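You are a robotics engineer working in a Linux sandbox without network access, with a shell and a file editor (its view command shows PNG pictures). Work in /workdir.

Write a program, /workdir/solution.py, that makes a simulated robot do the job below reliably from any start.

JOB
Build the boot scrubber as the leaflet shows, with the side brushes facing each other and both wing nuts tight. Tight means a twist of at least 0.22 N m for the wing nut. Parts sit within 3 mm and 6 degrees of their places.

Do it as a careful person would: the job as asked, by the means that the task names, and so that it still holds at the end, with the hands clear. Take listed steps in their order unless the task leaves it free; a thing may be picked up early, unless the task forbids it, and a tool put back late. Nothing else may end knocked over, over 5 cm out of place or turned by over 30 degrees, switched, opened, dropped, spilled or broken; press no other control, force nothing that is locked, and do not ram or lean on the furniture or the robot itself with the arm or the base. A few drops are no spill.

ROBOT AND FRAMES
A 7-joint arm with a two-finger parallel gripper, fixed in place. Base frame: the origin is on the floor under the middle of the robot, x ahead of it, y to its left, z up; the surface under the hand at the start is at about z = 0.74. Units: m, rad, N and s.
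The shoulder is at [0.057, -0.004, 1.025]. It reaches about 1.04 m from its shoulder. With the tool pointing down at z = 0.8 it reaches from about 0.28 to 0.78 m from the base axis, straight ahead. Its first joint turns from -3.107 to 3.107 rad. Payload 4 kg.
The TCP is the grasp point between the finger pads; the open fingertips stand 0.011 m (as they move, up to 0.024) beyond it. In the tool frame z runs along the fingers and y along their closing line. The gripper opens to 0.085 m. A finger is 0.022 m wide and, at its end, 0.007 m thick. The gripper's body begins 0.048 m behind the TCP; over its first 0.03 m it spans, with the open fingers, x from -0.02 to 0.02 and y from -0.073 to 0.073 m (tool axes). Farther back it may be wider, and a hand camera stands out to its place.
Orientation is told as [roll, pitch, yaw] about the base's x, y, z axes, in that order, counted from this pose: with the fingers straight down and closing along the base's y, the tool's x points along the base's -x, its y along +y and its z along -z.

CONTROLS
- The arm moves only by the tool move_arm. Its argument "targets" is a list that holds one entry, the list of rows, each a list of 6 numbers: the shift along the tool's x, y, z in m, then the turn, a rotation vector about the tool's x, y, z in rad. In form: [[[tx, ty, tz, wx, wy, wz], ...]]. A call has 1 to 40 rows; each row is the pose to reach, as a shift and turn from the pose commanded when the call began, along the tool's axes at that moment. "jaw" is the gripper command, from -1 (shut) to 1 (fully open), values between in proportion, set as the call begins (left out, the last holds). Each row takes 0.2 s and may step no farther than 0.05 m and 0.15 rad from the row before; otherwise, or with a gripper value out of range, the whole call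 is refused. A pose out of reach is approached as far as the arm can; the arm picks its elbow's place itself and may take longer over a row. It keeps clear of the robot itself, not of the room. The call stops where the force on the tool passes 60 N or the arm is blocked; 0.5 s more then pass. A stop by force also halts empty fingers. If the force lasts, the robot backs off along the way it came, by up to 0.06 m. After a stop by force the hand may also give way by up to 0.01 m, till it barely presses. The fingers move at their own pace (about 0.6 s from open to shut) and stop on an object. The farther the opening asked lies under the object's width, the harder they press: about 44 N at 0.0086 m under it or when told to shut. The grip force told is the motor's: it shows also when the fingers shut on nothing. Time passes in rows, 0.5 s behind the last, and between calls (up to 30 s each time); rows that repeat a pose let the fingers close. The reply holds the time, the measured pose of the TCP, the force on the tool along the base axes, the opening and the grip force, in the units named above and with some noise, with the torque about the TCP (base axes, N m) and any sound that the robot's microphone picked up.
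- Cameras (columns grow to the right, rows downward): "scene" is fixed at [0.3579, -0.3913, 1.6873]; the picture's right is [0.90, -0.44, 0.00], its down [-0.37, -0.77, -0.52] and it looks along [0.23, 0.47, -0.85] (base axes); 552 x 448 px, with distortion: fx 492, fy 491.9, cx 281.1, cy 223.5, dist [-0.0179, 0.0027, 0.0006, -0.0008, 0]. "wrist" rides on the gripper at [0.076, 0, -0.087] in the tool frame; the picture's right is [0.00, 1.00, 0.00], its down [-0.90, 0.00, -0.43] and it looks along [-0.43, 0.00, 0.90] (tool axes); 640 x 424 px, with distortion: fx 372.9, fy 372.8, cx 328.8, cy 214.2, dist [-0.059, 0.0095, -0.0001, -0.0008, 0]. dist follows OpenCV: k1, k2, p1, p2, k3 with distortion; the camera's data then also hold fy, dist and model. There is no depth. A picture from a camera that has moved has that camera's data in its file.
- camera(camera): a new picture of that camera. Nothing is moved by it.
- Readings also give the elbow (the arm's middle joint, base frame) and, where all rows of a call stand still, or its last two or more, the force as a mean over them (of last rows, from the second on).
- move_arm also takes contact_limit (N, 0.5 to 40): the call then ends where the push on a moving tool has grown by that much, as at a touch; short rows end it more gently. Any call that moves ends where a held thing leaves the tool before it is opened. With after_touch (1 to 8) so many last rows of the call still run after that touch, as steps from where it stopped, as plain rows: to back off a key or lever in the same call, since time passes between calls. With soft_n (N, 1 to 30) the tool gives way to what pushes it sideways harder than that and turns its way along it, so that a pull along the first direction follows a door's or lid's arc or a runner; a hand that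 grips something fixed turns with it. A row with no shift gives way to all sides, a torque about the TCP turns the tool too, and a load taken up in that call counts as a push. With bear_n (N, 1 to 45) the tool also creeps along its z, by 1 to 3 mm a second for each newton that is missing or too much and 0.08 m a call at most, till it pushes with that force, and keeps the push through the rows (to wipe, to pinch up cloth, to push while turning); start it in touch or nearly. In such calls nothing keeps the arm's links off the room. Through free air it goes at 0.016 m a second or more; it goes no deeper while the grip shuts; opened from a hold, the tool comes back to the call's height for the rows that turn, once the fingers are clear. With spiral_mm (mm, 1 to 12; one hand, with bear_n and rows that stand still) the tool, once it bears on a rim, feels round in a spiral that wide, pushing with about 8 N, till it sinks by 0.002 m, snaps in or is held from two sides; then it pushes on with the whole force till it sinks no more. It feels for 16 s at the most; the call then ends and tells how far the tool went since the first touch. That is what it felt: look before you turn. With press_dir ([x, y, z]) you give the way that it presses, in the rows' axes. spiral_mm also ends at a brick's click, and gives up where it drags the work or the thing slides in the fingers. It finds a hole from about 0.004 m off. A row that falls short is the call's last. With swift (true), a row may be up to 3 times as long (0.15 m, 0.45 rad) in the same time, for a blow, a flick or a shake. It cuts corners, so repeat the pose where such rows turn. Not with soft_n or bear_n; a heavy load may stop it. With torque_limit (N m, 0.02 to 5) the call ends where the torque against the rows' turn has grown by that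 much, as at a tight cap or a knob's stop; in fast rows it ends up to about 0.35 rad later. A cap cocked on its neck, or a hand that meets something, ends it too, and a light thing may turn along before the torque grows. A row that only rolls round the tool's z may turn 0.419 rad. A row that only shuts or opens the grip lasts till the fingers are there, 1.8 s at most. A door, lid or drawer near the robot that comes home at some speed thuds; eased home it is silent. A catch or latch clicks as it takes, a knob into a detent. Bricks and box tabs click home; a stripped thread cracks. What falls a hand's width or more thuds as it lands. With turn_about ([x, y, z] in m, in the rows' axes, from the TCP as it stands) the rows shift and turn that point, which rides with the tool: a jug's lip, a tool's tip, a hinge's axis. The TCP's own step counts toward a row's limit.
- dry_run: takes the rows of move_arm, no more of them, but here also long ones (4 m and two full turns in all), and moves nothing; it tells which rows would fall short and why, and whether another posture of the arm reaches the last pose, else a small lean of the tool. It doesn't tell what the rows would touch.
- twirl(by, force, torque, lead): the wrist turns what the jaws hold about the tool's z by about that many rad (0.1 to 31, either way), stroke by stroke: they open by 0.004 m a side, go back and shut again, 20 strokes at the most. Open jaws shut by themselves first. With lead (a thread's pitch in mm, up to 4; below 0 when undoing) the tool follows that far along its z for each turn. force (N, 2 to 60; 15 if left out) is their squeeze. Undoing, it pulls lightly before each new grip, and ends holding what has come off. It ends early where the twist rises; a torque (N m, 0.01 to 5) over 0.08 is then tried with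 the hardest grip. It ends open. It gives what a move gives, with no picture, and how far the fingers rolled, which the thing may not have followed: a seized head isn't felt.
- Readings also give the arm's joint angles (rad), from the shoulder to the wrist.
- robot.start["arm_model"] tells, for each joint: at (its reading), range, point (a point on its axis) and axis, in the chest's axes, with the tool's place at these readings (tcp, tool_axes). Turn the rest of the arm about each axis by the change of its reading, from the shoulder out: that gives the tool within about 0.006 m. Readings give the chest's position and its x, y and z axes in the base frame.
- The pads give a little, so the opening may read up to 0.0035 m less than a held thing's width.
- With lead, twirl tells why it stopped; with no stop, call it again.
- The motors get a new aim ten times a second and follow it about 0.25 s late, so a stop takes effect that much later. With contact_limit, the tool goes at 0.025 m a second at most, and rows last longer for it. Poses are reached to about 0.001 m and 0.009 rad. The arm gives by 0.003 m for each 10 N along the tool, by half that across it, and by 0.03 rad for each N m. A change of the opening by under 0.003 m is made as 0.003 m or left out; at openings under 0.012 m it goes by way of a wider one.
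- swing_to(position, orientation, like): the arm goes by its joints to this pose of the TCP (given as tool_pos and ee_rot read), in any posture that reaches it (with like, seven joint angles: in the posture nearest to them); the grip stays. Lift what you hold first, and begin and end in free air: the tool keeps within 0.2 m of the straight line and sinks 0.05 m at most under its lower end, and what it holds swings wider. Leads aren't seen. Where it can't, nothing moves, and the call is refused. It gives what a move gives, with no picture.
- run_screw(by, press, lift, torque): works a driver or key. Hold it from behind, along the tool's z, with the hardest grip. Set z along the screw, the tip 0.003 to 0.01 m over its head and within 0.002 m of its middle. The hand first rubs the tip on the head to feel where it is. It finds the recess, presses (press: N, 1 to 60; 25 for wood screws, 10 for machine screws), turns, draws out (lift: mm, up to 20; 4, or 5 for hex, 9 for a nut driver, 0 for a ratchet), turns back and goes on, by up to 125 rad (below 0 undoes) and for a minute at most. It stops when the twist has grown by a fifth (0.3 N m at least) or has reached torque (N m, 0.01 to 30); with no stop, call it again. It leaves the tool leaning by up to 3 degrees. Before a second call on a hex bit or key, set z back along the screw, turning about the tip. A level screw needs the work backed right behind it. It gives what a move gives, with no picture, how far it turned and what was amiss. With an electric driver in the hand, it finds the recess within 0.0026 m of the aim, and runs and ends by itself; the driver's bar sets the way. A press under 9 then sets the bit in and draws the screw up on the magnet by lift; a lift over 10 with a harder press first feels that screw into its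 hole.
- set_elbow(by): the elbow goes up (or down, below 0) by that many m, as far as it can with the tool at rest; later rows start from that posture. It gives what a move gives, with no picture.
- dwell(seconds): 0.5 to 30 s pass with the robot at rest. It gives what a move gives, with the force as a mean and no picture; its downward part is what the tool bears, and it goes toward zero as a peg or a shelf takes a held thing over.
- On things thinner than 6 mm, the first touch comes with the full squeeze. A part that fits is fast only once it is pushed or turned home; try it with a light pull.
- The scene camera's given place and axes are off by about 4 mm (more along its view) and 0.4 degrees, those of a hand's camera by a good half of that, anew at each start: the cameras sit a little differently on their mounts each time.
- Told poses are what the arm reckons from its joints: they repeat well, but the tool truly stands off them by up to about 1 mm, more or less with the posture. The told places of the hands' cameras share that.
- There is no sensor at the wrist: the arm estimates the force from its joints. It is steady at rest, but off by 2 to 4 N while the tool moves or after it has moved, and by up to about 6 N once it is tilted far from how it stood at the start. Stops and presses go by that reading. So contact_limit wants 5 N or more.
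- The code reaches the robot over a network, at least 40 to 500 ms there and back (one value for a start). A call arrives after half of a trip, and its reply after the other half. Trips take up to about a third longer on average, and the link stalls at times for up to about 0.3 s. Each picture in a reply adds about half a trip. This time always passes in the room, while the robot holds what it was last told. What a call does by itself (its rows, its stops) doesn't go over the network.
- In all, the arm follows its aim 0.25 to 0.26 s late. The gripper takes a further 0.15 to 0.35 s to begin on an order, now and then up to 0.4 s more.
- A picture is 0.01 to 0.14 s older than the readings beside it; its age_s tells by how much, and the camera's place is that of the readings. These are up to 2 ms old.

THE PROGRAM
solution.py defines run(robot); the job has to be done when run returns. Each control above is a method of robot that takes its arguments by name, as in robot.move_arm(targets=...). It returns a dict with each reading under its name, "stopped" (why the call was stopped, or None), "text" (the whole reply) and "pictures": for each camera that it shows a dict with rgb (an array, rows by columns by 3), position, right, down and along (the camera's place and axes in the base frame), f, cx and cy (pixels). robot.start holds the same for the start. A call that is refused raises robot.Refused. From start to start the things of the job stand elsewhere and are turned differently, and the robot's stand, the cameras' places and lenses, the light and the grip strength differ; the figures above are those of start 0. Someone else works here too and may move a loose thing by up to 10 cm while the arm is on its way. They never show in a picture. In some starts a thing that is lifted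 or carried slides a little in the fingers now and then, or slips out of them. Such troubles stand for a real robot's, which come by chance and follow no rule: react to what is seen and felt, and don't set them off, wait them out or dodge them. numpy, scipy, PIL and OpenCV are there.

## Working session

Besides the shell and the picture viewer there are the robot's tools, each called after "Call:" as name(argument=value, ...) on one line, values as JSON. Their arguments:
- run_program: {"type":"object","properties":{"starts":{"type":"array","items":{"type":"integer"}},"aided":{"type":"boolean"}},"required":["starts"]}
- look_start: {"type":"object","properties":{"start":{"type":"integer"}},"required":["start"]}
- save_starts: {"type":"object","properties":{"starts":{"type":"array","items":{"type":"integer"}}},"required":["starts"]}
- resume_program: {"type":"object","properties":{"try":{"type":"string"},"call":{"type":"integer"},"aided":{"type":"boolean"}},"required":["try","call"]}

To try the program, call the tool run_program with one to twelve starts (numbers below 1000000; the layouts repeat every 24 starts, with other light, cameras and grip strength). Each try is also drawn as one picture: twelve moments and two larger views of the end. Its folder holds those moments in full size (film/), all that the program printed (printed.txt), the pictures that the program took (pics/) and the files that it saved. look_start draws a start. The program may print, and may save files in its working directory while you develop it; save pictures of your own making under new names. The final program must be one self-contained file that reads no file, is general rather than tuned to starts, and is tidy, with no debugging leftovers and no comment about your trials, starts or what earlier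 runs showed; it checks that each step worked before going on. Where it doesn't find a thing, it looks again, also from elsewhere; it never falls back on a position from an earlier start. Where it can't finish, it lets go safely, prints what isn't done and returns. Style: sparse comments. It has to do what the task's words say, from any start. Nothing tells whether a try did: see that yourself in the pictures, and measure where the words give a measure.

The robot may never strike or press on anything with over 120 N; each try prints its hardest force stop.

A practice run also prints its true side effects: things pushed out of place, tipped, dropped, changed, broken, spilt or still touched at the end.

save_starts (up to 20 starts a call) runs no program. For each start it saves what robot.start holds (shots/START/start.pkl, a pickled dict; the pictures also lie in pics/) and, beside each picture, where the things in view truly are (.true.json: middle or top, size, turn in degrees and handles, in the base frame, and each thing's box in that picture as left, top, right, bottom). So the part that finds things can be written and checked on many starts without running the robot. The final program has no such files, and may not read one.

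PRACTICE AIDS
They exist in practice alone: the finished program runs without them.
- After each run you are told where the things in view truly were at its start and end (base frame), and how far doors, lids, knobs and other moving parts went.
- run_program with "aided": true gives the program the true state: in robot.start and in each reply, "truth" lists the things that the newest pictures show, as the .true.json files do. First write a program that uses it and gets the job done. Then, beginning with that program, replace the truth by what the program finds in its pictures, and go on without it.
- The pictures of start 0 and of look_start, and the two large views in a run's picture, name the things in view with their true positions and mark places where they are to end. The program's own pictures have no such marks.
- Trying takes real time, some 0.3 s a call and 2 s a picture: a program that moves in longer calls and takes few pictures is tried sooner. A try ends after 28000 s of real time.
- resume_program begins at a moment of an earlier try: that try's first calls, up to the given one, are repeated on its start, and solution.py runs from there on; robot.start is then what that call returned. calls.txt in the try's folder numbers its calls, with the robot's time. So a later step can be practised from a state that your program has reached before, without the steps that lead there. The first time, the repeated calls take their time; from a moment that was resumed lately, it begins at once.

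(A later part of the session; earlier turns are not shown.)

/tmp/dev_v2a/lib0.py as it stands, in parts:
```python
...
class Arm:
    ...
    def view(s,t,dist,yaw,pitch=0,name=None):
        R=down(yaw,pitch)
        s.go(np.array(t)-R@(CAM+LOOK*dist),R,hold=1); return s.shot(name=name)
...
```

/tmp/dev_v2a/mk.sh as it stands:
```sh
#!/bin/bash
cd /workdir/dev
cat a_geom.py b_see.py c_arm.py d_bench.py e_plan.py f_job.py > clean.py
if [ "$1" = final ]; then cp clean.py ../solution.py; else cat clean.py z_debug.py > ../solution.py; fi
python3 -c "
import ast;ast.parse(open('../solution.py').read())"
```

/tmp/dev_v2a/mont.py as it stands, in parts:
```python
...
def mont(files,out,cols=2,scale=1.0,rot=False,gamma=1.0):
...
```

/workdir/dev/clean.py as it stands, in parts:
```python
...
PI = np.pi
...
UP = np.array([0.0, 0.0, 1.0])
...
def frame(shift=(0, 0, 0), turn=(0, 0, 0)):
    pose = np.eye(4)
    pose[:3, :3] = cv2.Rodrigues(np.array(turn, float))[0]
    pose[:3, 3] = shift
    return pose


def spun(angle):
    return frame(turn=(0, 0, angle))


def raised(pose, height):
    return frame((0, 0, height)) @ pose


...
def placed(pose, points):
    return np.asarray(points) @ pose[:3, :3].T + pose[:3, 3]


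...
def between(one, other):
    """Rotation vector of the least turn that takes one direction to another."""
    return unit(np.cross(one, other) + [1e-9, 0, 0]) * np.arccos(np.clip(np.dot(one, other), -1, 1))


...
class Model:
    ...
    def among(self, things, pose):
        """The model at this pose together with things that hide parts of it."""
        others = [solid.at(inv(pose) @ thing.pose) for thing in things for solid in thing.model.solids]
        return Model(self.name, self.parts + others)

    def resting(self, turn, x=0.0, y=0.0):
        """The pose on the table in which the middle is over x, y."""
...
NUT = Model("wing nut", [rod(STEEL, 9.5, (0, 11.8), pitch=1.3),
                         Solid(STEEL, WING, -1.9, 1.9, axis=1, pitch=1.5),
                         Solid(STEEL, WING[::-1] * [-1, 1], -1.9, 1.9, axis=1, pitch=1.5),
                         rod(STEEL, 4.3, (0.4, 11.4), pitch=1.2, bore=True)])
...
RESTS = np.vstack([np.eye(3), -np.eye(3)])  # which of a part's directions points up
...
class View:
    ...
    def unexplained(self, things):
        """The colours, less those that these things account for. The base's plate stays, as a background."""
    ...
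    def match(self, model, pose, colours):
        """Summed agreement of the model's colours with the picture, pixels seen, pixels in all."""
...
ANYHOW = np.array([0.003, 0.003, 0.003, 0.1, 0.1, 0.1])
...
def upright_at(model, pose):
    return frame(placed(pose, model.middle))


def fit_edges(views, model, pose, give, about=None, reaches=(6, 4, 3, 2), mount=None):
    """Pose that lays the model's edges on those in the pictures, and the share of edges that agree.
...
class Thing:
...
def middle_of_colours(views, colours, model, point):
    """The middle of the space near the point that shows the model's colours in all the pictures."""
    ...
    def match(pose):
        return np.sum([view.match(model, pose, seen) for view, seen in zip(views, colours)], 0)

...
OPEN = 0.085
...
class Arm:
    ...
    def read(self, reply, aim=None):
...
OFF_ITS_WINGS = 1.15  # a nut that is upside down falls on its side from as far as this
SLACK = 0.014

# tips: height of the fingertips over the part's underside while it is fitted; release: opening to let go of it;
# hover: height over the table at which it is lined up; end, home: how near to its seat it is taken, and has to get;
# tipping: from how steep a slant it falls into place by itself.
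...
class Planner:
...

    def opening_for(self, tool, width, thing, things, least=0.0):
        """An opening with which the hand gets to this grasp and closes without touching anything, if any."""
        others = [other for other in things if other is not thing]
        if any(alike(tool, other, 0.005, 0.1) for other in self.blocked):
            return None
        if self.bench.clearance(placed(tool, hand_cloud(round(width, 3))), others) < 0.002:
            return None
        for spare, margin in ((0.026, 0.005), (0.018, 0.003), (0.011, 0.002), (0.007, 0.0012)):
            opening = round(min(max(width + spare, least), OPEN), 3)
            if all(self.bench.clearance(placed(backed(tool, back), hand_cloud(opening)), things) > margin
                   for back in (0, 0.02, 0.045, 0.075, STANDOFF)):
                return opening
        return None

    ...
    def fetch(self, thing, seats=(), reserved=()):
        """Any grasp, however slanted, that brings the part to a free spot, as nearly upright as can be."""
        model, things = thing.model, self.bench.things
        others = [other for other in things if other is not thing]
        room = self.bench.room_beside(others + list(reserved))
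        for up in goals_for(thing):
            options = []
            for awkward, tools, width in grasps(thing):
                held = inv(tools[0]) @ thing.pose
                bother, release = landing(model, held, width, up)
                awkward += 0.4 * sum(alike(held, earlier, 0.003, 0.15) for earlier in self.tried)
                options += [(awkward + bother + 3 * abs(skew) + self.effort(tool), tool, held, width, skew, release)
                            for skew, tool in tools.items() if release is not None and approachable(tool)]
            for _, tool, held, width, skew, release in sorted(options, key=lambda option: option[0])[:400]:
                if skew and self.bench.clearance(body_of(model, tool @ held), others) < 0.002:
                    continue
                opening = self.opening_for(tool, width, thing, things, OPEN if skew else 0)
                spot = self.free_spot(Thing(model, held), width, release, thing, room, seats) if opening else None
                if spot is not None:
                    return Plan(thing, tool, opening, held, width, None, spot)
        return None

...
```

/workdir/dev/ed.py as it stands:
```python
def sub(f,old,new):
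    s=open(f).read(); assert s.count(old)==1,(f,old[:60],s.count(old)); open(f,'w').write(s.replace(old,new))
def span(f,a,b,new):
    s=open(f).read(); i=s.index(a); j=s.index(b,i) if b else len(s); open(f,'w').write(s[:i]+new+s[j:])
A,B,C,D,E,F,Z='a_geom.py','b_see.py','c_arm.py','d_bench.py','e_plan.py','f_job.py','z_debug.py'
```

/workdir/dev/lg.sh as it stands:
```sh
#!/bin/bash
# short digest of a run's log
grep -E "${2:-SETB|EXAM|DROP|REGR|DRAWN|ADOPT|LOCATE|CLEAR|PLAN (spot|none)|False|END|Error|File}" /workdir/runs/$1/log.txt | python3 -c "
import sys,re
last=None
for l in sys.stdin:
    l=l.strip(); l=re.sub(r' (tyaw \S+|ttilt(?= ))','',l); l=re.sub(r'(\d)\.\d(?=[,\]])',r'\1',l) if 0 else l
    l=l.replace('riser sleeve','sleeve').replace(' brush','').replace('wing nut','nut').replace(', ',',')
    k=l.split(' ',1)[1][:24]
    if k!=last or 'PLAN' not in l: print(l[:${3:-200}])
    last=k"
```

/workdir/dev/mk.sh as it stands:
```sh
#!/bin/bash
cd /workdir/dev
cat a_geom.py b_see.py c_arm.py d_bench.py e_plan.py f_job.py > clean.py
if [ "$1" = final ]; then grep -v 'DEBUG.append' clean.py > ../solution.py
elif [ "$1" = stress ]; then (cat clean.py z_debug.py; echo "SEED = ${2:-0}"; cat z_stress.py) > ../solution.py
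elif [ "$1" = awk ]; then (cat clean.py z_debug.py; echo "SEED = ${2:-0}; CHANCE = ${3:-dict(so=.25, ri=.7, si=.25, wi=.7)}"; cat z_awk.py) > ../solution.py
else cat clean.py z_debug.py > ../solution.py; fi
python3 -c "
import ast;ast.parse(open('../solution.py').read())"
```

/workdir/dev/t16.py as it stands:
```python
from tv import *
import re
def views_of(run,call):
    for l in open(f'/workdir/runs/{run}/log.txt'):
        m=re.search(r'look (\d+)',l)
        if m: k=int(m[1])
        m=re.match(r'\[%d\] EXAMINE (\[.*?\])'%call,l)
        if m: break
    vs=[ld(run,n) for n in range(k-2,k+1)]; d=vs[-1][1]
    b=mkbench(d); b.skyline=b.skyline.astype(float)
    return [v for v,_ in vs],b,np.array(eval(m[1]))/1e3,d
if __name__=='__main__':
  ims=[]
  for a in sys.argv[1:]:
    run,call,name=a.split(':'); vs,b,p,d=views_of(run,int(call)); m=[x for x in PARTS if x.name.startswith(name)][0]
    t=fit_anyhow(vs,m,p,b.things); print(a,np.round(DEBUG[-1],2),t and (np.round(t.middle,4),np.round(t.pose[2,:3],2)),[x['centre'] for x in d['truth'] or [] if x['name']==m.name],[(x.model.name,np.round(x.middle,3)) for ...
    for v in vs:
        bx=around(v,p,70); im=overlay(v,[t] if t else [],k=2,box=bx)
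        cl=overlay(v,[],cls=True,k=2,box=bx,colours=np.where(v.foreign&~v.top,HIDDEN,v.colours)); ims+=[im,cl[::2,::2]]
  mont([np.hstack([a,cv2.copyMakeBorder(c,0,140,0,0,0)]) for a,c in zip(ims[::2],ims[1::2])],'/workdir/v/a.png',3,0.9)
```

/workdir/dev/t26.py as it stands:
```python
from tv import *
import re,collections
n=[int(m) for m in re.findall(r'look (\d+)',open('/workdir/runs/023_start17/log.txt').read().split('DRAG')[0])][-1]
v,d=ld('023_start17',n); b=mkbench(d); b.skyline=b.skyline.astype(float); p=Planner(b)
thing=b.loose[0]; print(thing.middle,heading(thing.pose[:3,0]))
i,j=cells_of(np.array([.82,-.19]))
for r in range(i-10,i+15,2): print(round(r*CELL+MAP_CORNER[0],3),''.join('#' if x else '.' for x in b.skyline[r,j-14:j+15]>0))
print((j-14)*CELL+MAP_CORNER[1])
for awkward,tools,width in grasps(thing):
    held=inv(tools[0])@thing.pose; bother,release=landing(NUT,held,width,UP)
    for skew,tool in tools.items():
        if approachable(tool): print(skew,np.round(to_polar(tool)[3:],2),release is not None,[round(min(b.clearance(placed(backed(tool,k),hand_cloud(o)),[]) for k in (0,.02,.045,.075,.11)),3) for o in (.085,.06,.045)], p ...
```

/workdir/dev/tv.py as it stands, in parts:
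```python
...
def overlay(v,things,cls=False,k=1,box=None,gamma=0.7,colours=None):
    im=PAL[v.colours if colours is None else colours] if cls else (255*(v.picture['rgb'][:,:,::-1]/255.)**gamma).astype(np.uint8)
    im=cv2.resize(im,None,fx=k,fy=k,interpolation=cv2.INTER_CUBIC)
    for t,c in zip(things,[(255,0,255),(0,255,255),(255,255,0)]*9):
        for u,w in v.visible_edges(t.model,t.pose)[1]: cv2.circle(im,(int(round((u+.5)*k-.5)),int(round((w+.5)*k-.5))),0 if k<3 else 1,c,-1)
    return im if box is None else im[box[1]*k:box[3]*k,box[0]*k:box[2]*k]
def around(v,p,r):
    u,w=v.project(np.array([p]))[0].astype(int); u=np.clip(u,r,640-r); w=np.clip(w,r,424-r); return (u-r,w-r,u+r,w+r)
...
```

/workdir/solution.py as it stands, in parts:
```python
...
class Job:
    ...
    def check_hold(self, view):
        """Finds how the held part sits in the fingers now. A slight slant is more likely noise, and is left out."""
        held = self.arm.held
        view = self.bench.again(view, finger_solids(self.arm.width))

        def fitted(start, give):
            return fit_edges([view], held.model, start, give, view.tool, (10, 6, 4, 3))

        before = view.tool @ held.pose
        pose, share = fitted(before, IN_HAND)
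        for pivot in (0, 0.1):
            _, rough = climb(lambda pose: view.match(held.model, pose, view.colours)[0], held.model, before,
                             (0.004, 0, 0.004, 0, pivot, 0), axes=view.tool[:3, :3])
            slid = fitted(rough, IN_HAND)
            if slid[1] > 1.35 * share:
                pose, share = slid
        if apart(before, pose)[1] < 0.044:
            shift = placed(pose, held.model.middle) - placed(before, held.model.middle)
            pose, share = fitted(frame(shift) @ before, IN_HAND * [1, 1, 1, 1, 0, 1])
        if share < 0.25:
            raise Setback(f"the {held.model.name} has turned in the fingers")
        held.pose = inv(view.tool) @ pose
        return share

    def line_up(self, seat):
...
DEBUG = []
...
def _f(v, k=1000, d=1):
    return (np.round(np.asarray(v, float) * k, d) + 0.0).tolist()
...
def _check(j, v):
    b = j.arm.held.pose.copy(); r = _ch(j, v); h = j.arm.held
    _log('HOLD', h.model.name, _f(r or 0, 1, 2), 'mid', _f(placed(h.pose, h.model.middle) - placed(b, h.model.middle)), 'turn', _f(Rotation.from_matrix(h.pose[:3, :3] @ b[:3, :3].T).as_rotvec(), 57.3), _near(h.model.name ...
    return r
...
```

```bash
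cd /workdir/dev; python3 - <<'EOF'
from ed import *
sub(E,"""SLACK = 0.014
""","""SLACK = 0.014
GAPS = ((0.026, 0.005), (0.018, 0.003), (0.011, 0.002), (0.007, 0.0012))  # spare opening, and the clearance it needs
SKEWED_GAPS = ((OPEN, 0.002), (0.04, 0.003), (0.026, 0.003))
""")
sub(E,"def opening_for(self, tool, width, thing, things, least=0.0):","def opening_for(self, tool, width, thing, things, gaps=GAPS):")
sub(E,"""        for spare, margin in ((0.026, 0.005), (0.018, 0.003), (0.011, 0.002), (0.007, 0.0012)):
            opening = round(min(max(width + spare, least), OPEN), 3)
""","""        for spare, margin in gaps:
            opening = round(min(width + spare, OPEN), 3)
""")
sub(E,"things, OPEN if skew else 0)","things, SKEWED_GAPS if skew else GAPS)")
EOF
sed -i 's/^i,j=cells.*/pl=p.fetch(thing); print(pl and (to_polar(pl.tool),pl.opening)); sys.exit()/' t26.py; python3 t26.py; ./lg.sh 023_start13 "SETB|EXAMINE \[5[0-9][0-9].[0-9], -|DROP|PLAN (spot|none)" 230 | tail -32; grep -A4 "PLAN spot.*wing nut \[5[5-7]" ../runs/023_start13/log.txt | grep "\. move" | grep -v "'jaw': 1.0" | sed 's/ q \[[^]]*\]//' | cut -c1-170 | head
```

```text
[ 0.80030577 -0.23692645  0.751     ] 1.5812530360684776
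(array([ 0.77472062, -0.30731039,  0.76887113, -0.14789744, -0.20155979,
       -0.63302922]), np.float64(0.059))
[414] SETBACK the fingers did not close on what they should have
[443] EXAMINE [568.1,-170.2,770.0] [[0.4,0.32,0.64]] [] 3s
[535] SETBACK a nut is nowhere to be seen
[556] EXAMINE [564.2,-167.0,770.0] [[0.37,0.35,0.63]] [] 2s
[638] SETBACK a nut is nowhere to be seen
[660] EXAMINE [563.5,-167.8,770.0] [[0.3,0.36,0.79]] [] 3s
[740] SETBACK a nut is nowhere to be seen
[761] EXAMINE [563.6,-167.5,770.0] [[0.51,0.44,0.34]] ['nut [578.3,-174.1,813.7] yaw -79.9 tilt 83.3 m952x err [23.1,1.7,54.0] 90'] 2s
[761] PLAN spot [0.54,0.11,0.77,0.0,-0.05,0.0] nut [578.3,-174.1,813.7] yaw -79.9 tilt 83.3 m856x err [23.1,1.7,54.0] 90 polar [0.55,-0.32,0.83,0.05,-0.1,-1.08] w 20.8 open 0.047 0.3s
[766] SETBACK the fingers did not close on what they should have
[795] EXAMINE [567.8,-171.7,770.0] [[0.39,0.34,0.86]] [] 3s
[894] SETBACK a nut is nowhere to be seen
[905] EXAMINE [586.5,-156.9,810.0] [[0.43,0.39,0.97]] ['nut [571.7,-171.1,755.8] yaw 99.5 tilt 49.7 m1216x err [-2.1,-0.2,1.9] 90'] 3s
[905] PLAN none 3.3s
[911] EXAMINE [563.9,-174.2,762.9] [[0.41,0.35,0.85]] [] 3s
[1015] EXAMINE [566.5,-171.1,770.0] [[0.34,0.32,0.86]] [] 3s
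[1097] SETBACK a nut is nowhere to be seen
[1108] EXAMINE [585.1,-156.8,810.0] [[0.38,0.38,0.98]] [] 2s
[1126] EXAMINE [563.0,-167.2,770.0] [[0.35,0.32,0.82]] [] 3s
[1208] SETBACK a nut is nowhere to be seen
[1231] EXAMINE [563.6,-167.1,770.0] [[0.48,0.44,0.45]] ['nut [588.3,-172.6,810.6] yaw 111.9 tilt 31.2 m1075x err [20.7,-4.7,59.0] 90'] 2s
[1231] PLAN spot [0.53,-0.7,0.77,0.0,-0.16,0.0] nut [588.3,-172.6,810.6] yaw 111.9 tilt 31.2 m968x err [20.7,-4.7,59.0] 90 polar [0.55,-0.34,0.84,0.41,-0.17,-0.96] w 19.0 open 0.045 0.2s
[1237] SETBACK the fingers did not close on what they should have
[1266] EXAMINE [568.1,-171.5,770.0] [[0.46,0.46,0.72]] ['nut [566.3,-174.5,754.5] yaw -28.0 tilt 42.1 m1330x err [5.5,4.5,1.6] 90'] 2s
[1266] PLAN none 20.2s
[1272] EXAMINE [570.5,-168.5,762.6] [[0.43,0.48,0.44]] [] 3s
[1272] PLAN none 0.0s
[1272] SETBACK no part can be grasped
[1301] EXAMINE [567.9,-170.8,770.0] [[0.39,0.33,0.94]] [] 3s
[1381] SETBACK a nut is nowhere to be seen
[1402] EXAMINE [563.6,-167.0,770.0] [[0.37,0.35,0.81]] [] 3s
[1478] SETBACK a nut is nowhere to be seen
[764]    . move 2 {'jaw': 0.11} p [576.2, -174.8, 921.1] r [-0.119, 0.0, 1.739] F [0.0, -1.3, 1.1] Mz 0.34 w 0.0472 0.1
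[765]    . move 5 {'contact_limit': 12} p [586.6, -173.5, 832.2] r [-0.119, 0.0, 1.739] F [-1.3, 0.0, -0.4] Mz 0.27 w 0.0472 0.0
[766]    . move 1 {'jaw': -1.0} p [586.6, -173.2, 832.4] r [-0.119, 0.0, 1.739] F [-1.3, 0.0, -0.4] Mz 0.26 w 0.0 36.5
```

```bash
cd /workdir/dev; ./mk.sh; cat > t27.py <<'EOF'
from t16 import *
ims=[]
for run,call in (('023_start13',443),('023_start13',795)):
    vs,b,p,d=views_of(run,call)
    t=[x for x in d['truth'] if 'nut' in x['name']]; print(t)
    for v in vs:
        bx=around(v,p,60); ims.append(np.hstack([overlay(v,[],k=3,box=bx,gamma=.55),overlay(v,[],cls=True,k=3,box=bx,colours=v.unexplained(b.things))]))
mont(ims,'/workdir/v/a.png',2,0.85)
EOF
python3 t27.py
```

```text
[{'name': 'wing nut', 'centre': [0.52, 0.367, 0.751], 'size': [0.043, 0.019, 0.022], 'yaw': -74.0, 'tilt': 0, 'foot_top_z': [0.74, 0.762]}, {'name': 'wing nut', 'centre': [0.566, -0.174, 0.761], 'size': [0.043, 0.019, 0.022], 'yaw': 95.0, 'tilt': 90, 'foot_top_z': [0.745, 0.777]}]
[{'name': 'wing nut', 'centre': [0.52, 0.367, 0.751], 'size': [0.043, 0.019, 0.022], 'yaw': -74.0, 'tilt': 0, 'foot_top_z': [0.74, 0.762]}, {'name': 'wing nut', 'centre': [0.566, -0.174, 0.761], 'size': [0.043, 0.019, 0.022], 'yaw': 95.0, 'tilt': 90, 'foot_top_z': [0.745, 0.777]}]
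```

View /workdir/v/a.png

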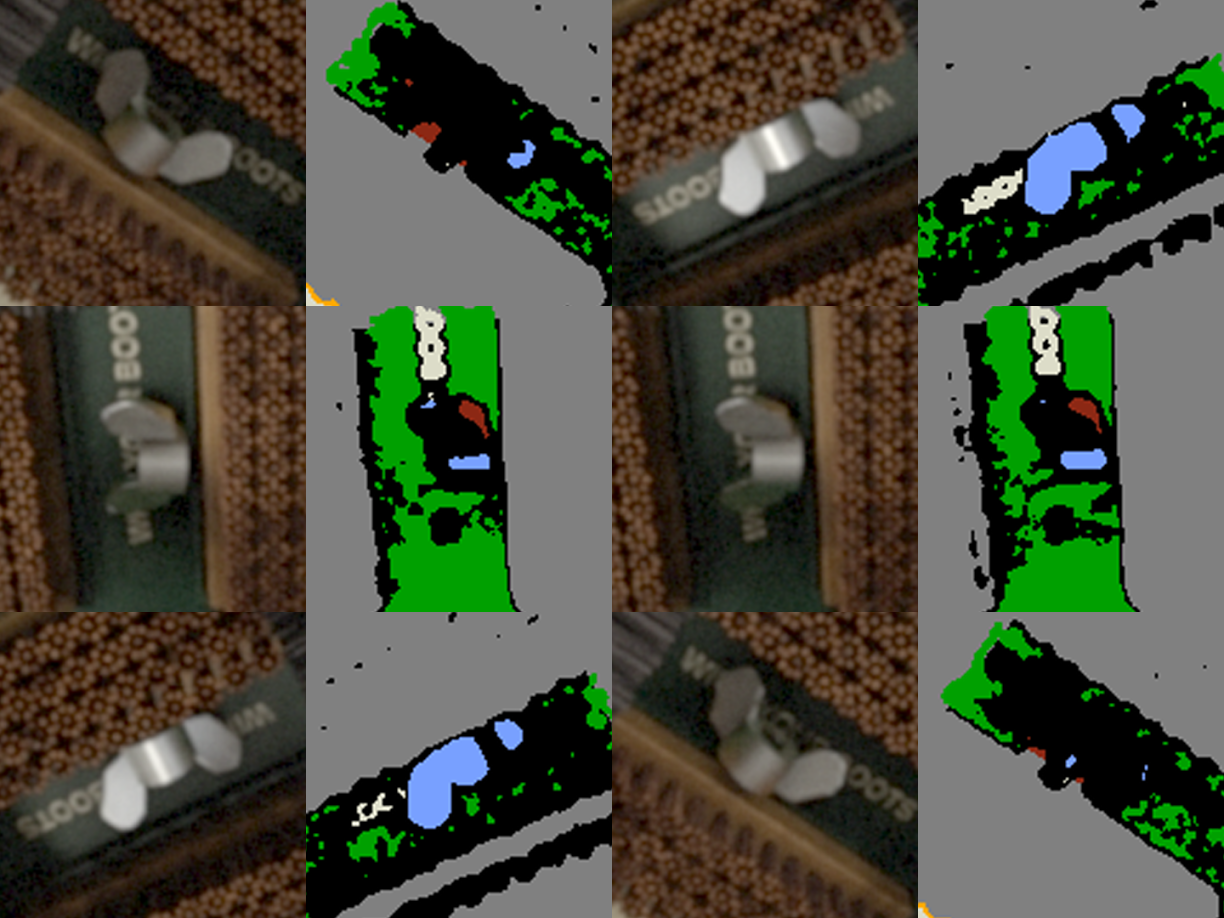

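```bash
cd /workdir/dev; ./lg.sh 023_start16 "EXAMINE \[6[0-9][0-9].[0-9], -?[0-9]?[0-9]\.|DROP|PLAN (spot|none)" 200 | tail -14; cat > t28.py <<'EOF'
from t16 import *
import re
for run,pat in (('023_start13',r'\[(\d+)\] EXAMINE \[5[0-9][0-9].[0-9], -1'),('023_start16',r'\[(\d+)\] EXAMINE \[6[0-9][0-9].[0-9], -?[0-9]?[0-9]\.')):
  for call in re.findall(pat,open(f'/workdir/runs/{run}/log.txt').read())[-7:-3]:
    vs,b,p,d=views_of(run,int(call))
    ts=[x for x in d['truth'] if 'nut' in x['name']]
    if not ts: continue
    t=min(ts,key=lambda x:norm(x['centre']-p)); c=np.array(t['centre']); known=b.things
    colours=[v.unexplained(known) for v in vs]; fits=[]
    for up in RESTS:
        for yaw in np.arange(24)*PI/12:
            pose=NUT.resting(spun(yaw)@frame(turn=between(up,UP)),*c[:2]); pose=raised(pose,c[2]-placed(pose,NUT.middle)[2])
            fits.append(fit_edges(vs,NUT.among(known,pose),pose,ANYHOW,upright_at(NUT,pose),(7,5,3,2)))
    fits.sort(key=lambda f:-f[1])
    print(run,call,t['centre'],t['yaw'],t['tilt'],'mid',np.round(middle_of_colours(vs,colours,NUT,p)-c,3))
    for pose,s in fits[:3]: 
        a=np.sum([v.match(NUT,pose,cc) for v,cc in zip(vs,colours)],0); print('  ',round(s,2),np.round(placed(pose,NUT.middle)-c,4),np.round(pose[2,:3],2),np.round([a[0]/a[1],a[1]/a[2]],2))
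EOF
time python3 t28.py
```

```text
[48] EXAMINE [646.9,72.8,770.0] [[0.78,0.82,1.0]] ['sole [646.6,70.3,751.5] yaw 74.8 tilt 0.0 m28206x err [-0.4,0.3,-0.5] 0'] 4s
[95] DROP sleeve base [51.0,-60.0,121.0]
[115] PLAN spot [0.6,-0.26,0.77,0.5,0.0,1.58] sleeve [827.1,79.2,751.3] yaw -84.4 tilt 89.9 m5140x err [-0.9,0.1,1.3] 90 polar [0.77,0.13,0.77,-0.11,-0.49,-0.23] w 40.0 open 0.085 0.4s
[141] PLAN spot [0.59,-0.27,0.76,1.03,-0.56,1.07] sleeve [626.9,-142.4,750.3] yaw 162.0 tilt 89.1 m4883x err [-1.0,-0.6,0.6] 90 polar [0.61,-0.25,0.77,0.02,0.25,-0.07] w 22.0 open 0.048 0.1s
[204] DROP nut base [-50.0,37.0,145.0]
[259] EXAMINE [673.2,6.8,780.0] [[0.38,0.48,0.61]] [] 3s
[368] EXAMINE [672.9,7.1,780.0] [[0.41,0.47,0.65]] [] 3s
[464] EXAMINE [671.0,5.0,770.0] [[0.38,0.48,0.59]] [] 3s
[568] EXAMINE [673.0,6.8,780.0] [[0.34,0.46,0.61]] [] 3s
[663] EXAMINE [671.7,7.9,780.0] [[0.42,0.45,0.65]] [] 3s
[762] EXAMINE [672.1,7.9,780.0] [[0.36,0.45,0.65]] [] 2s
[869] EXAMINE [672.3,8.2,780.0] [[0.38,0.39,0.63]] [] 3s
[1045] PLAN none 0.1s
[1051] PLAN none 0.0s
023_start13 1108 [0.565, -0.173, 0.761] 95.0 90 mid [0.007 0.005 0.011]
   0.73 [-0.0006 -0.0001  0.0004] [-0.24  0.97 -0.02] [0.42 0.95]
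   0.73 [-0.0006 -0.0001  0.0004] [ 0.24 -0.97 -0.02] [0.42 0.95]
   0.68 [-0.0005  0.     -0.0003] [-0.2   0.98 -0.03] [0.41 0.94]
023_start13 1126 [0.565, -0.173, 0.761] 95.0 90 mid [0.023 0.001 0.04 ]
   0.62 [-0.001   0.0004  0.0005] [ 0.22 -0.98  0.01] [0.35 0.93]
   0.62 [-0.001   0.0004  0.0005] [-0.22  0.98  0.01] [0.35 0.93]
   0.61 [-0.0008  0.0003  0.0009] [ 0.26 -0.97  0.  ] [0.35 0.93]
023_start13 1231 [0.565, -0.173, 0.761] 95.0 90 mid [ 0.024 -0.001  0.041]
   0.65 [-0.0005  0.0001  0.0002] [ 0.26 -0.97  0.01] [0.39 0.94]
   0.65 [-0.0005  0.0001  0.0002] [-0.26  0.97  0.01] [0.39 0.94]
   0.64 [-0.0004  0.0001  0.0004] [-0.25  0.97 -0.03] [0.39 0.93]
023_start13 1266 [0.565, -0.173, 0.761] 95.0 90 mid [0.013 0.006 0.015]
   0.69 [-0.0006 -0.0002 -0.0002] [-0.24  0.97  0.03] [0.4  0.94]
   0.69 [-0.0006 -0.0002 -0.0002] [ 0.24 -0.97  0.02] [0.4  0.94]
   0.69 [-0.0006 -0.0002 -0.0002] [ 0.24 -0.97 -0.  ] [0.4  0.93]
023_start16 259 [0.674, 0.003, 0.766] 127.0 34 mid [0.066 0.005 0.106]
   0.56 [ 0.0007 -0.0032 -0.0044] [ 0.99 -0.09  0.08] [0.18 0.36]
   0.56 [ 0.0007 -0.0032 -0.0044] [-0.99  0.09  0.08] [0.18 0.36]
   0.55 [ 0.0013 -0.0025 -0.0021] [ 1.   -0.03  0.  ] [0.16 0.39]
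023_start16 368 [0.674, 0.003, 0.766] 127.0 34 mid [0.066 0.004 0.106]
   0.57 [ 0.0007 -0.0033 -0.0041] [ 0.99 -0.07  0.1 ] [0.18 0.37]
   0.57 [ 0.0007 -0.0033 -0.0041] [-0.99  0.07  0.1 ] [0.18 0.37]
   0.56 [-0.0004 -0.0002 -0.0007] [0.12 0.27 0.95] [0.13 0.45]
023_start16 464 [0.674, 0.003, 0.766] 127.0 34 mid [0.064 0.005 0.105]
   0.55 [-0.0005 -0.0001 -0.0011] [0.11 0.27 0.96] [0.12 0.45]
   0.55 [-0.0005 -0.0001 -0.0011] [-0.11 -0.27  0.96] [0.12 0.45]
   0.53 [0.0014 0.0003 0.0044] [-1.   -0.02  0.01] [0.15 0.35]
023_start16 568 [0.674, 0.003, 0.766] 127.0 34 mid [0.066 0.006 0.106]
   0.59 [-0.0005 -0.0004 -0.0014] [-0.12 -0.27  0.95] [0.15 0.45]
   0.59 [-0.0005 -0.0004 -0.0014] [0.12 0.27 0.95] [0.15 0.45]
   0.55 [ 0.0007 -0.0007 -0.0023] [ 1.   -0.04  0.04] [0.16 0.4 ]
real	0m40.191s
user	0m39.651s
sys	0m0.105s
```

```bash
cd /workdir/dev; python3 - <<'EOF'
from ed import *
sub(F,"""        held.pose = inv(view.tool) @ pose
        return share
""","""        held.pose = inv(view.tool) @ pose
        DEBUG.append(share)
""")
sub(Z,"_f(r or 0, 1, 2), 'mid'","_f(DEBUG.pop(), 1, 2), 'mid'")
EOF
./mk.sh final; cat > lint.py <<'EOF'
import ast,re,sys
s=open('/workdir/solution.py').read(); t=ast.parse(s)
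names=set()
for n in ast.walk(t):
    if isinstance(n,(ast.FunctionDef,ast.ClassDef)): names.add(n.name); 
    if isinstance(n,ast.alias): names.add(n.asname or n.name)
    if isinstance(n,ast.Name) and isinstance(n.ctx,ast.Store): names.add(n.id)
    if isinstance(n,ast.Attribute) and isinstance(n.ctx,ast.Store): names.add(n.attr)
    if isinstance(n,ast.arg): names.add(n.arg)
loads={n.id for n in ast.walk(t) if isinstance(n,ast.Name) and isinstance(n.ctx,ast.Load)}|{n.attr for n in ast.walk(t) if isinstance(n,ast.Attribute) and isinstance(n.ctx,ast.Load)}
print('unused',sorted(names-loads))
for f in ast.walk(t):
    if isinstance(f,ast.FunctionDef):
        st={n.id for n in ast.walk(f) if isinstance(n,ast.Name) and isinstance(n.ctx,ast.Store)}|{n.arg for n in ast.walk(f) if isinstance(n,ast.arg)}
        ld={n.id for n in ast.walk(f) if isinstance(n,ast.Name) and isinstance(n.ctx,ast.Load)}
        if st-ld-{'_','self'}: print(f.name,st-ld-{'_','self'})
import builtins
print('undefined',{n.id for n in ast.walk(t) if isinstance(n,ast.Name) and isinstance(n.ctx,ast.Load)}-names-set(dir(builtins))-{h.name for h in ast.walk(t) if isinstance(h,ast.ExceptHandler)})
L=s.split('\n'); print(len(L),'lines; long',[i+1 for i,l in enumerate(L) if len(l)>120],'comments',sum('#' in l for l in L),'docs',len(re.findall(r'^\s*"""\w',s,re.M)))
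EOF
python3 lint.py; grep -n "open(\|DEBUG\|pickle" ../solution.py; ./mk.sh
```

```text
unused ['_', '__init__', 'run']
travel {'tool'}
undefined set()
1751 lines; long [] comments 25 docs 92
```

Call:
run_program(starts=[48,49,50,51,52,53,54,55,56,57,58,65])

```text
start 48: the program ran to its end; ended at 955 s after 370 calls; force stops 0; side effects: none; picture: runs/024_start48/film.png
truly, at the start (base frame, m): scrubber base middle [0.569, 0.192, 0.795], turned 96.0 degrees; sole brush middle [0.642, 0.52, 0.759], turned 89.0 degrees; riser sleeve middle [0.604, 0.379, 0.76], turned 13.0 degrees; side brush middle [0.755, 0.423, 0.762], turned -19.0 degrees; sole brush middle [0.656, -0.026, 0.759], turned 1.0 degrees; riser sleeve middle [0.56, -0.042, 0.76], turned 61.0 degrees; side brush middle [0.684, -0.241, 0.762], turned 66.0 degrees; wing nut middle [0.778, 0.319, 0.751], turned -34.0 degrees; wing nut middle [0.736, 0.054, 0.751], turned -115.0 degrees
truly, at the end (base frame, m): scrubber base middle [0.569, 0.192, 0.795], turned 96.0 degrees; sole brush middle [0.609, 0.197, 0.771], turned 96.0 degrees; side brush middle [0.578, 0.113, 0.814], turned -84.0 degrees; sole brush middle [0.53, 0.188, 0.771], turned 96.0 degrees; side brush middle [0.561, 0.272, 0.814], turned 96.0 degrees; wing nut middle [0.559, 0.284, 0.848], turned 57.0 degrees; wing nut middle [0.579, 0.101, 0.848], turned -140.0 degrees; leaflet middle [0.935, 0.061, 0.873], turned -83.0 degrees
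setback: the hand met something on its way in
setback: the sole brush slipped out of the fingers
setback: the riser sleeve slipped out of the fingers
The boot scrubber is built and both wing nuts are tight.

start 49: the program ran to its end; ended at 585 s after 277 calls; force stops 0; side effects: none; picture: runs/024_start49/film.png
truly, at the start (base frame, m): scrubber base middle [0.613, 0.118, 0.795], turned 175.0 degrees; sole brush middle [0.496, 0.463, 0.759], turned -131.0 degrees; riser sleeve middle [0.796, 0.215, 0.76], turned 137.0 degrees; side brush middle [0.405, 0.294, 0.762], turned -123.0 degrees; sole brush middle [0.412, 0.015, 0.759], turned 126.0 degrees; riser sleeve middle [0.786, 0.011, 0.76], turned 63.0 degrees; side brush middle [0.745, -0.197, 0.762], turned -38.0 degrees; wing nut middle [0.505, 0.341, 0.751], turned 123.0 degrees; wing nut middle [0.704, -0.07, 0.751], turned 156.0 degrees
truly, at the end (base frame, m): scrubber base middle [0.613, 0.118, 0.795], turned 175.0 degrees; sole brush middle [0.617, 0.159, 0.771], turned 175.0 degrees; side brush middle [0.533, 0.125, 0.814], turned 175.0 degrees; sole brush middle [0.61, 0.079, 0.771], turned 175.0 degrees; side brush middle [0.693, 0.111, 0.814], turned -5.0 degrees; wing nut middle [0.521, 0.126, 0.848], turned 46.0 degrees; wing nut middle [0.705, 0.111, 0.848], turned -132.0 degrees; leaflet middle [0.964, 0.158, 0.873], turned -90.0 degrees
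The boot scrubber is built and both wing nuts are tight.

start 50: the program ran to its end; ended at 634 s after 296 calls; force stops 0; side effects: none; picture: runs/024_start50/film.png
truly, at the start (base frame, m): scrubber base middle [0.501, 0.119, 0.795], turned -169.0 degrees; sole brush middle [0.739, 0.432, 0.759], turned 41.0 degrees; riser sleeve middle [0.678, 0.158, 0.76], turned 47.0 degrees; side brush middle [0.531, 0.415, 0.762], turned -49.0 degrees; sole brush middle [0.623, -0.044, 0.759], turned -10.0 degrees; riser sleeve middle [0.739, 0.176, 0.76], turned 65.0 degrees; side brush middle [0.51, -0.156, 0.762], turned -11.0 degrees; wing nut middle [0.689, 0.292, 0.751], turned -83.0 degrees; wing nut middle [0.724, -0.162, 0.751], turned 44.0 degrees
truly, at the end (base frame, m): scrubber base middle [0.501, 0.119, 0.795], turned -169.0 degrees; sole brush middle [0.494, 0.158, 0.771], turned 11.0 degrees; side brush middle [0.58, 0.134, 0.814], turned 11.0 degrees; sole brush middle [0.509, 0.079, 0.771], turned 11.0 degrees; side brush middle [0.423, 0.103, 0.814], turned -169.0 degrees; wing nut middle [0.591, 0.137, 0.848], turned -147.0 degrees; wing nut middle [0.411, 0.101, 0.848], turned 30.0 degrees; leaflet middle [0.881, 0.077, 0.873], turned -89.0 degrees
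The boot scrubber is built and both wing nuts are tight.

start 51: the program ran to its end; ended at 709 s after 277 calls; force stops 0; side effects: none; picture: runs/024_start51/film.png
truly, at the start (base frame, m): scrubber base middle [0.648, 0.232, 0.795], turned -79.0 degrees; sole brush middle [0.784, 0.495, 0.759], turned 13.0 degrees; riser sleeve middle [0.538, 0.414, 0.76], turned 168.0 degrees; side brush middle [0.671, 0.586, 0.762], turned 105.0 degrees; sole brush middle [0.649, 0.027, 0.759], turned -116.0 degrees; riser sleeve middle [0.504, 0.144, 0.76], turned 117.0 degrees; side brush middle [0.418, 0.132, 0.762], turned -31.0 degrees; wing nut middle [0.468, 0.365, 0.751], turned 154.0 degrees; wing nut middle [0.307, 0.09, 0.751], turned -163.0 degrees
truly, at the end (base frame, m): scrubber base middle [0.648, 0.232, 0.795], turned -79.0 degrees; sole brush middle [0.687, 0.24, 0.771], turned 101.0 degrees; side brush middle [0.633, 0.312, 0.814], turned 101.0 degrees; sole brush middle [0.609, 0.226, 0.771], turned -79.0 degrees; riser sleeve middle [0.666, 0.142, 0.772], turned -156.0 degrees; side brush middle [0.664, 0.154, 0.814], turned -79.0 degrees; wing nut middle [0.631, 0.323, 0.848], turned -110.0 degrees; wing nut middle [0.665, 0.142, 0.848], turned -134.0 degrees; leaflet middle [0.883, 0.225, 0.873], turned -90.0 degrees
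The boot scrubber is built and both wing nuts are tight.

start 52: the program ran to its end; ended at 751 s after 352 calls; force stops 0; side effects: none; picture: runs/024_start52/film.png
truly, at the start (base frame, m): scrubber base middle [0.719, 0.135, 0.795], turned -146.0 degrees; sole brush middle [0.637, 0.51, 0.759], turned 77.0 degrees; riser sleeve middle [0.55, 0.274, 0.76], turned 14.0 degrees; side brush middle [0.445, 0.255, 0.762], turned -12.0 degrees; sole brush middle [0.592, -0.15, 0.759], turned 22.0 degrees; riser sleeve middle [0.898, -0.094, 0.76], turned 175.0 degrees; side brush middle [0.522, -0.021, 0.762], turned -178.0 degrees; wing nut middle [0.508, 0.175, 0.751], turned 89.0 degrees; wing nut middle [0.742, -0.225, 0.751], turned -112.0 degrees
truly, at the end (base frame, m): scrubber base middle [0.648, 0.107, 0.795], turned -136.0 degrees; sole brush middle [0.621, 0.136, 0.771], turned 43.0 degrees; side brush middle [0.706, 0.163, 0.814], turned 43.0 degrees; sole brush middle [0.677, 0.078, 0.771], turned 44.0 degrees; side brush middle [0.591, 0.051, 0.814], turned -136.0 degrees; wing nut middle [0.582, 0.044, 0.848], turned 39.0 degrees; wing nut middle [0.715, 0.171, 0.848], turned -134.0 degrees; leaflet middle [0.982, 0.246, 0.873], turned -91.0 degrees
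setback: the side brush slipped out of the fingers
setback: the side brush slipped out of the fingers
The boot scrubber is built and both wing nuts are tight.

start 53: the program ran to its end; ended at 1067 s after 442 calls; force stops 0; side effects: none; picture: runs/024_start53/film.png
truly, at the start (base frame, m): scrubber base middle [0.647, 0.062, 0.795], turned 89.0 degrees; sole brush middle [0.678, 0.367, 0.759], turned -40.0 degrees; riser sleeve middle [0.701, 0.239, 0.76], turned -112.0 degrees; side brush middle [0.519, 0.586, 0.762], turned -159.0 degrees; sole brush middle [0.777, 0.22, 0.759], turned 101.0 degrees; riser sleeve middle [0.54, 0.39, 0.76], turned 72.0 degrees; side brush middle [0.457, 0.077, 0.762], turned 28.0 degrees; wing nut middle [0.586, 0.343, 0.751], turned 174.0 degrees; wing nut middle [0.567, -0.11, 0.751], turned 149.0 degrees
truly, at the end (base frame, m): scrubber base middle [0.647, 0.062, 0.795], turned 88.0 degrees; sole brush middle [0.607, 0.064, 0.771], turned -91.0 degrees; side brush middle [0.646, -0.018, 0.814], turned -92.0 degrees; sole brush middle [0.687, 0.062, 0.771], turned 89.0 degrees; riser sleeve middle [0.645, -0.03, 0.772], turned -112.0 degrees; side brush middle [0.65, 0.143, 0.814], turned 89.0 degrees; wing nut middle [0.65, 0.154, 0.848], turned -141.0 degrees; wing nut middle [0.645, -0.03, 0.848], turned -161.0 degrees; leaflet middle [0.952, 0.209, 0.873], turned -92.0 degrees
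setback: the fingers did not close on what they should have
setback: the sole brush slipped out of the fingers
setback: the sole brush slipped out of the fingers
setback: the riser sleeve slipped out of the fingers
setback: the riser sleeve slipped out of the fingers
The boot scrubber is built and both wing nuts are tight.

start 54: the program ran to its end; ended at 764 s after 344 calls; force stops 0; side effects: none; picture: runs/024_start54/film.png
truly, at the start (base frame, m): scrubber base middle [0.497, 0.205, 0.795], turned 118.0 degrees; sole brush middle [0.573, 0.486, 0.759], turned -157.0 degrees; riser sleeve middle [0.645, 0.392, 0.76], turned -11.0 degrees; side brush middle [0.514, 0.388, 0.762], turned -89.0 degrees; sole brush middle [0.718, 0.042, 0.759], turned 22.0 degrees; riser sleeve middle [0.664, 0.203, 0.76], turned 19.0 degrees; side brush middle [0.478, -0.129, 0.762], turned -101.0 degrees; wing nut middle [0.698, 0.396, 0.751], turned -154.0 degrees; wing nut middle [0.763, 0.135, 0.751], turned 121.0 degrees
truly, at the end (base frame, m): scrubber base middle [0.497, 0.205, 0.795], turned 118.0 degrees; sole brush middle [0.462, 0.186, 0.771], turned 118.0 degrees; side brush middle [0.459, 0.276, 0.814], turned 118.0 degrees; sole brush middle [0.532, 0.223, 0.771], turned -62.0 degrees; side brush middle [0.535, 0.134, 0.814], turned -62.0 degrees; wing nut middle [0.454, 0.286, 0.848], turned -111.0 degrees; wing nut middle [0.54, 0.124, 0.848], turned -135.0 degrees
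setback: the side brush slipped out of the fingers
The boot scrubber is built and both wing nuts are tight.

start 55: the program ran to its end; ended at 606 s after 288 calls; force stops 0; side effects: none; picture: runs/024_start55/film.png
truly, at the start (base frame, m): scrubber base middle [0.436, 0.128, 0.795], turned -103.0 degrees; sole brush middle [0.684, 0.496, 0.759], turned 13.0 degrees; riser sleeve middle [0.59, 0.438, 0.76], turned 177.0 degrees; side brush middle [0.582, 0.611, 0.762], turned -149.0 degrees; sole brush middle [0.668, 0.084, 0.759], turned 153.0 degrees; riser sleeve middle [0.694, 0.18, 0.76], turned -4.0 degrees; side brush middle [0.483, -0.148, 0.762], turned 8.0 degrees; wing nut middle [0.357, 0.36, 0.751], turned -90.0 degrees; wing nut middle [0.624, 0.27, 0.751], turned 149.0 degrees
truly, at the end (base frame, m): scrubber base middle [0.436, 0.128, 0.795], turned -103.0 degrees; sole brush middle [0.398, 0.137, 0.771], turned 77.0 degrees; side brush middle [0.418, 0.051, 0.814], turned -103.0 degrees; sole brush middle [0.476, 0.12, 0.771], turned -103.0 degrees; side brush middle [0.453, 0.207, 0.814], turned 77.0 degrees; wing nut middle [0.416, 0.039, 0.848], turned -144.0 degrees; wing nut middle [0.456, 0.218, 0.848], turned -127.0 degrees
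The boot scrubber is built and both wing nuts are tight.

start 56: the program ran to its end; ended at 741 s after 315 calls; force stops 0; side effects: none; picture: runs/024_start56/film.png
truly, at the start (base frame, m): scrubber base middle [0.645, 0.143, 0.795], turned -114.0 degrees; sole brush middle [0.669, 0.407, 0.759], turned 113.0 degrees; riser sleeve middle [0.601, 0.531, 0.76], turned 26.0 degrees; side brush middle [0.496, 0.522, 0.762], turned 97.0 degrees; sole brush middle [0.611, -0.258, 0.759], turned 31.0 degrees; riser sleeve middle [0.5, 0.084, 0.76], turned -124.0 degrees; side brush middle [0.646, -0.108, 0.762], turned -2.0 degrees; wing nut middle [0.364, 0.342, 0.751], turned -159.0 degrees; wing nut middle [0.484, 0.031, 0.751], turned -95.0 degrees; leaflet middle [0.888, 0.147, 0.873], turned -91.0 degrees
truly, at the end (base frame, m): scrubber base middle [0.645, 0.143, 0.795], turned -114.0 degrees; sole brush middle [0.609, 0.159, 0.771], turned 66.0 degrees; riser sleeve middle [0.682, 0.227, 0.772], turned -115.0 degrees; side brush middle [0.614, 0.069, 0.814], turned -114.0 degrees; sole brush middle [0.682, 0.127, 0.771], turned 66.0 degrees; side brush middle [0.677, 0.216, 0.814], turned 66.0 degrees; wing nut middle [0.682, 0.227, 0.848], turned -137.0 degrees; wing nut middle [0.608, 0.058, 0.848], turned -141.0 degrees; leaflet middle [0.888, 0.147, 0.873], turned -91.0 degrees
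setback: the hand met something on its way in
The boot scrubber is built and both wing nuts are tight.

start 57: the program ran to its end; ended at 1055 s after 450 calls; force stops 0; side effects: none; picture: runs/024_start57/film.png
truly, at the start (base frame, m): scrubber base middle [0.62, 0.188, 0.795], turned -84.0 degrees; sole brush middle [0.812, 0.494, 0.759], turned 33.0 degrees; riser sleeve middle [0.487, 0.252, 0.76], turned 27.0 degrees; side brush middle [0.6, 0.577, 0.762], turned 65.0 degrees; sole brush middle [0.646, -0.094, 0.759], turned 83.0 degrees; riser sleeve middle [0.55, -0.002, 0.76], turned 94.0 degrees; side brush middle [0.443, 0.084, 0.762], turned -17.0 degrees; wing nut middle [0.544, 0.409, 0.751], turned 14.0 degrees; wing nut middle [0.42, 0.215, 0.751], turned -153.0 degrees
truly, at the end (base frame, m): scrubber base middle [0.62, 0.188, 0.795], turned -84.0 degrees; sole brush middle [0.659, 0.193, 0.771], turned 96.0 degrees; side brush middle [0.611, 0.269, 0.814], turned 96.0 degrees; sole brush middle [0.579, 0.185, 0.771], turned -84.0 degrees; riser sleeve middle [0.629, 0.097, 0.772], turned -169.0 degrees; side brush middle [0.628, 0.109, 0.814], turned -84.0 degrees; wing nut middle [0.61, 0.28, 0.848], turned 43.0 degrees; wing nut middle [0.629, 0.097, 0.848], turned -141.0 degrees; leaflet middle [0.837, 0.192, 0.873], turned -96.0 degrees
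setback: the fingers did not close on what they should have
setback: the sole brush slipped out of the fingers
setback: the wing nut slipped out of the fingers
setback: the wing nut slipped out of the fingers
The boot scrubber is built and both wing nuts are tight.

start 58: the program ran to its end; ended at 563 s after 266 calls; force stops 0; side effects: none; picture: runs/024_start58/film.png
truly, at the start (base frame, m): scrubber base middle [0.453, 0.068, 0.795], turned 155.0 degrees; sole brush middle [0.602, 0.374, 0.759], turned 131.0 degrees; riser sleeve middle [0.545, 0.266, 0.76], turned 48.0 degrees; side brush middle [0.532, 0.507, 0.762], turned -136.0 degrees; sole brush middle [0.705, -0.206, 0.759], turned 49.0 degrees; riser sleeve middle [0.743, 0.078, 0.76], turned 121.0 degrees; side brush middle [0.525, -0.292, 0.762], turned 155.0 degrees; wing nut middle [0.741, 0.22, 0.751], turned 102.0 degrees; wing nut middle [0.658, 0.089, 0.751], turned 5.0 degrees
truly, at the end (base frame, m): scrubber base middle [0.453, 0.068, 0.795], turned 155.0 degrees; sole brush middle [0.47, 0.104, 0.771], turned 155.0 degrees; riser sleeve middle [0.536, 0.03, 0.772], turned 11.0 degrees; side brush middle [0.38, 0.101, 0.814], turned 155.0 degrees; sole brush middle [0.437, 0.031, 0.771], turned -25.0 degrees; side brush middle [0.526, 0.035, 0.814], turned -25.0 degrees; wing nut middle [0.369, 0.106, 0.848], turned 41.0 degrees; wing nut middle [0.536, 0.029, 0.848], turned 27.0 degrees
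The boot scrubber is built and both wing nuts are tight.

start 65: the program ran to its end; ended at 930 s after 391 calls; force stops 0; side effects: none; picture: runs/024_start65/film.png
truly, at the start (base frame, m): scrubber base middle [0.536, 0.046, 0.795], turned -168.0 degrees; sole brush middle [0.7, 0.312, 0.759], turned 60.0 degrees; riser sleeve middle [0.522, 0.216, 0.76], turned -81.0 degrees; side brush middle [0.434, 0.248, 0.762], turned 155.0 degrees; sole brush middle [0.537, -0.377, 0.759], turned -17.0 degrees; riser sleeve middle [0.74, 0.043, 0.76], turned -10.0 degrees; side brush middle [0.662, -0.134, 0.762], turned 146.0 degrees; wing nut middle [0.638, 0.501, 0.751], turned 56.0 degrees; wing nut middle [0.799, -0.237, 0.751], turned -90.0 degrees
truly, at the end (base frame, m): scrubber base middle [0.536, 0.046, 0.795], turned -168.0 degrees; sole brush middle [0.528, 0.085, 0.771], turned 12.0 degrees; side brush middle [0.458, 0.028, 0.814], turned -168.0 degrees; sole brush middle [0.545, 0.007, 0.771], turned 12.0 degrees; side brush middle [0.614, 0.063, 0.814], turned 12.0 degrees; wing nut middle [0.626, 0.065, 0.848], turned 35.0 degrees; wing nut middle [0.446, 0.026, 0.848], turned 35.0 degrees; leaflet middle [0.885, 0.052, 0.873], turned -90.0 degrees
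The boot scrubber is built and both wing nuts are tight.
```

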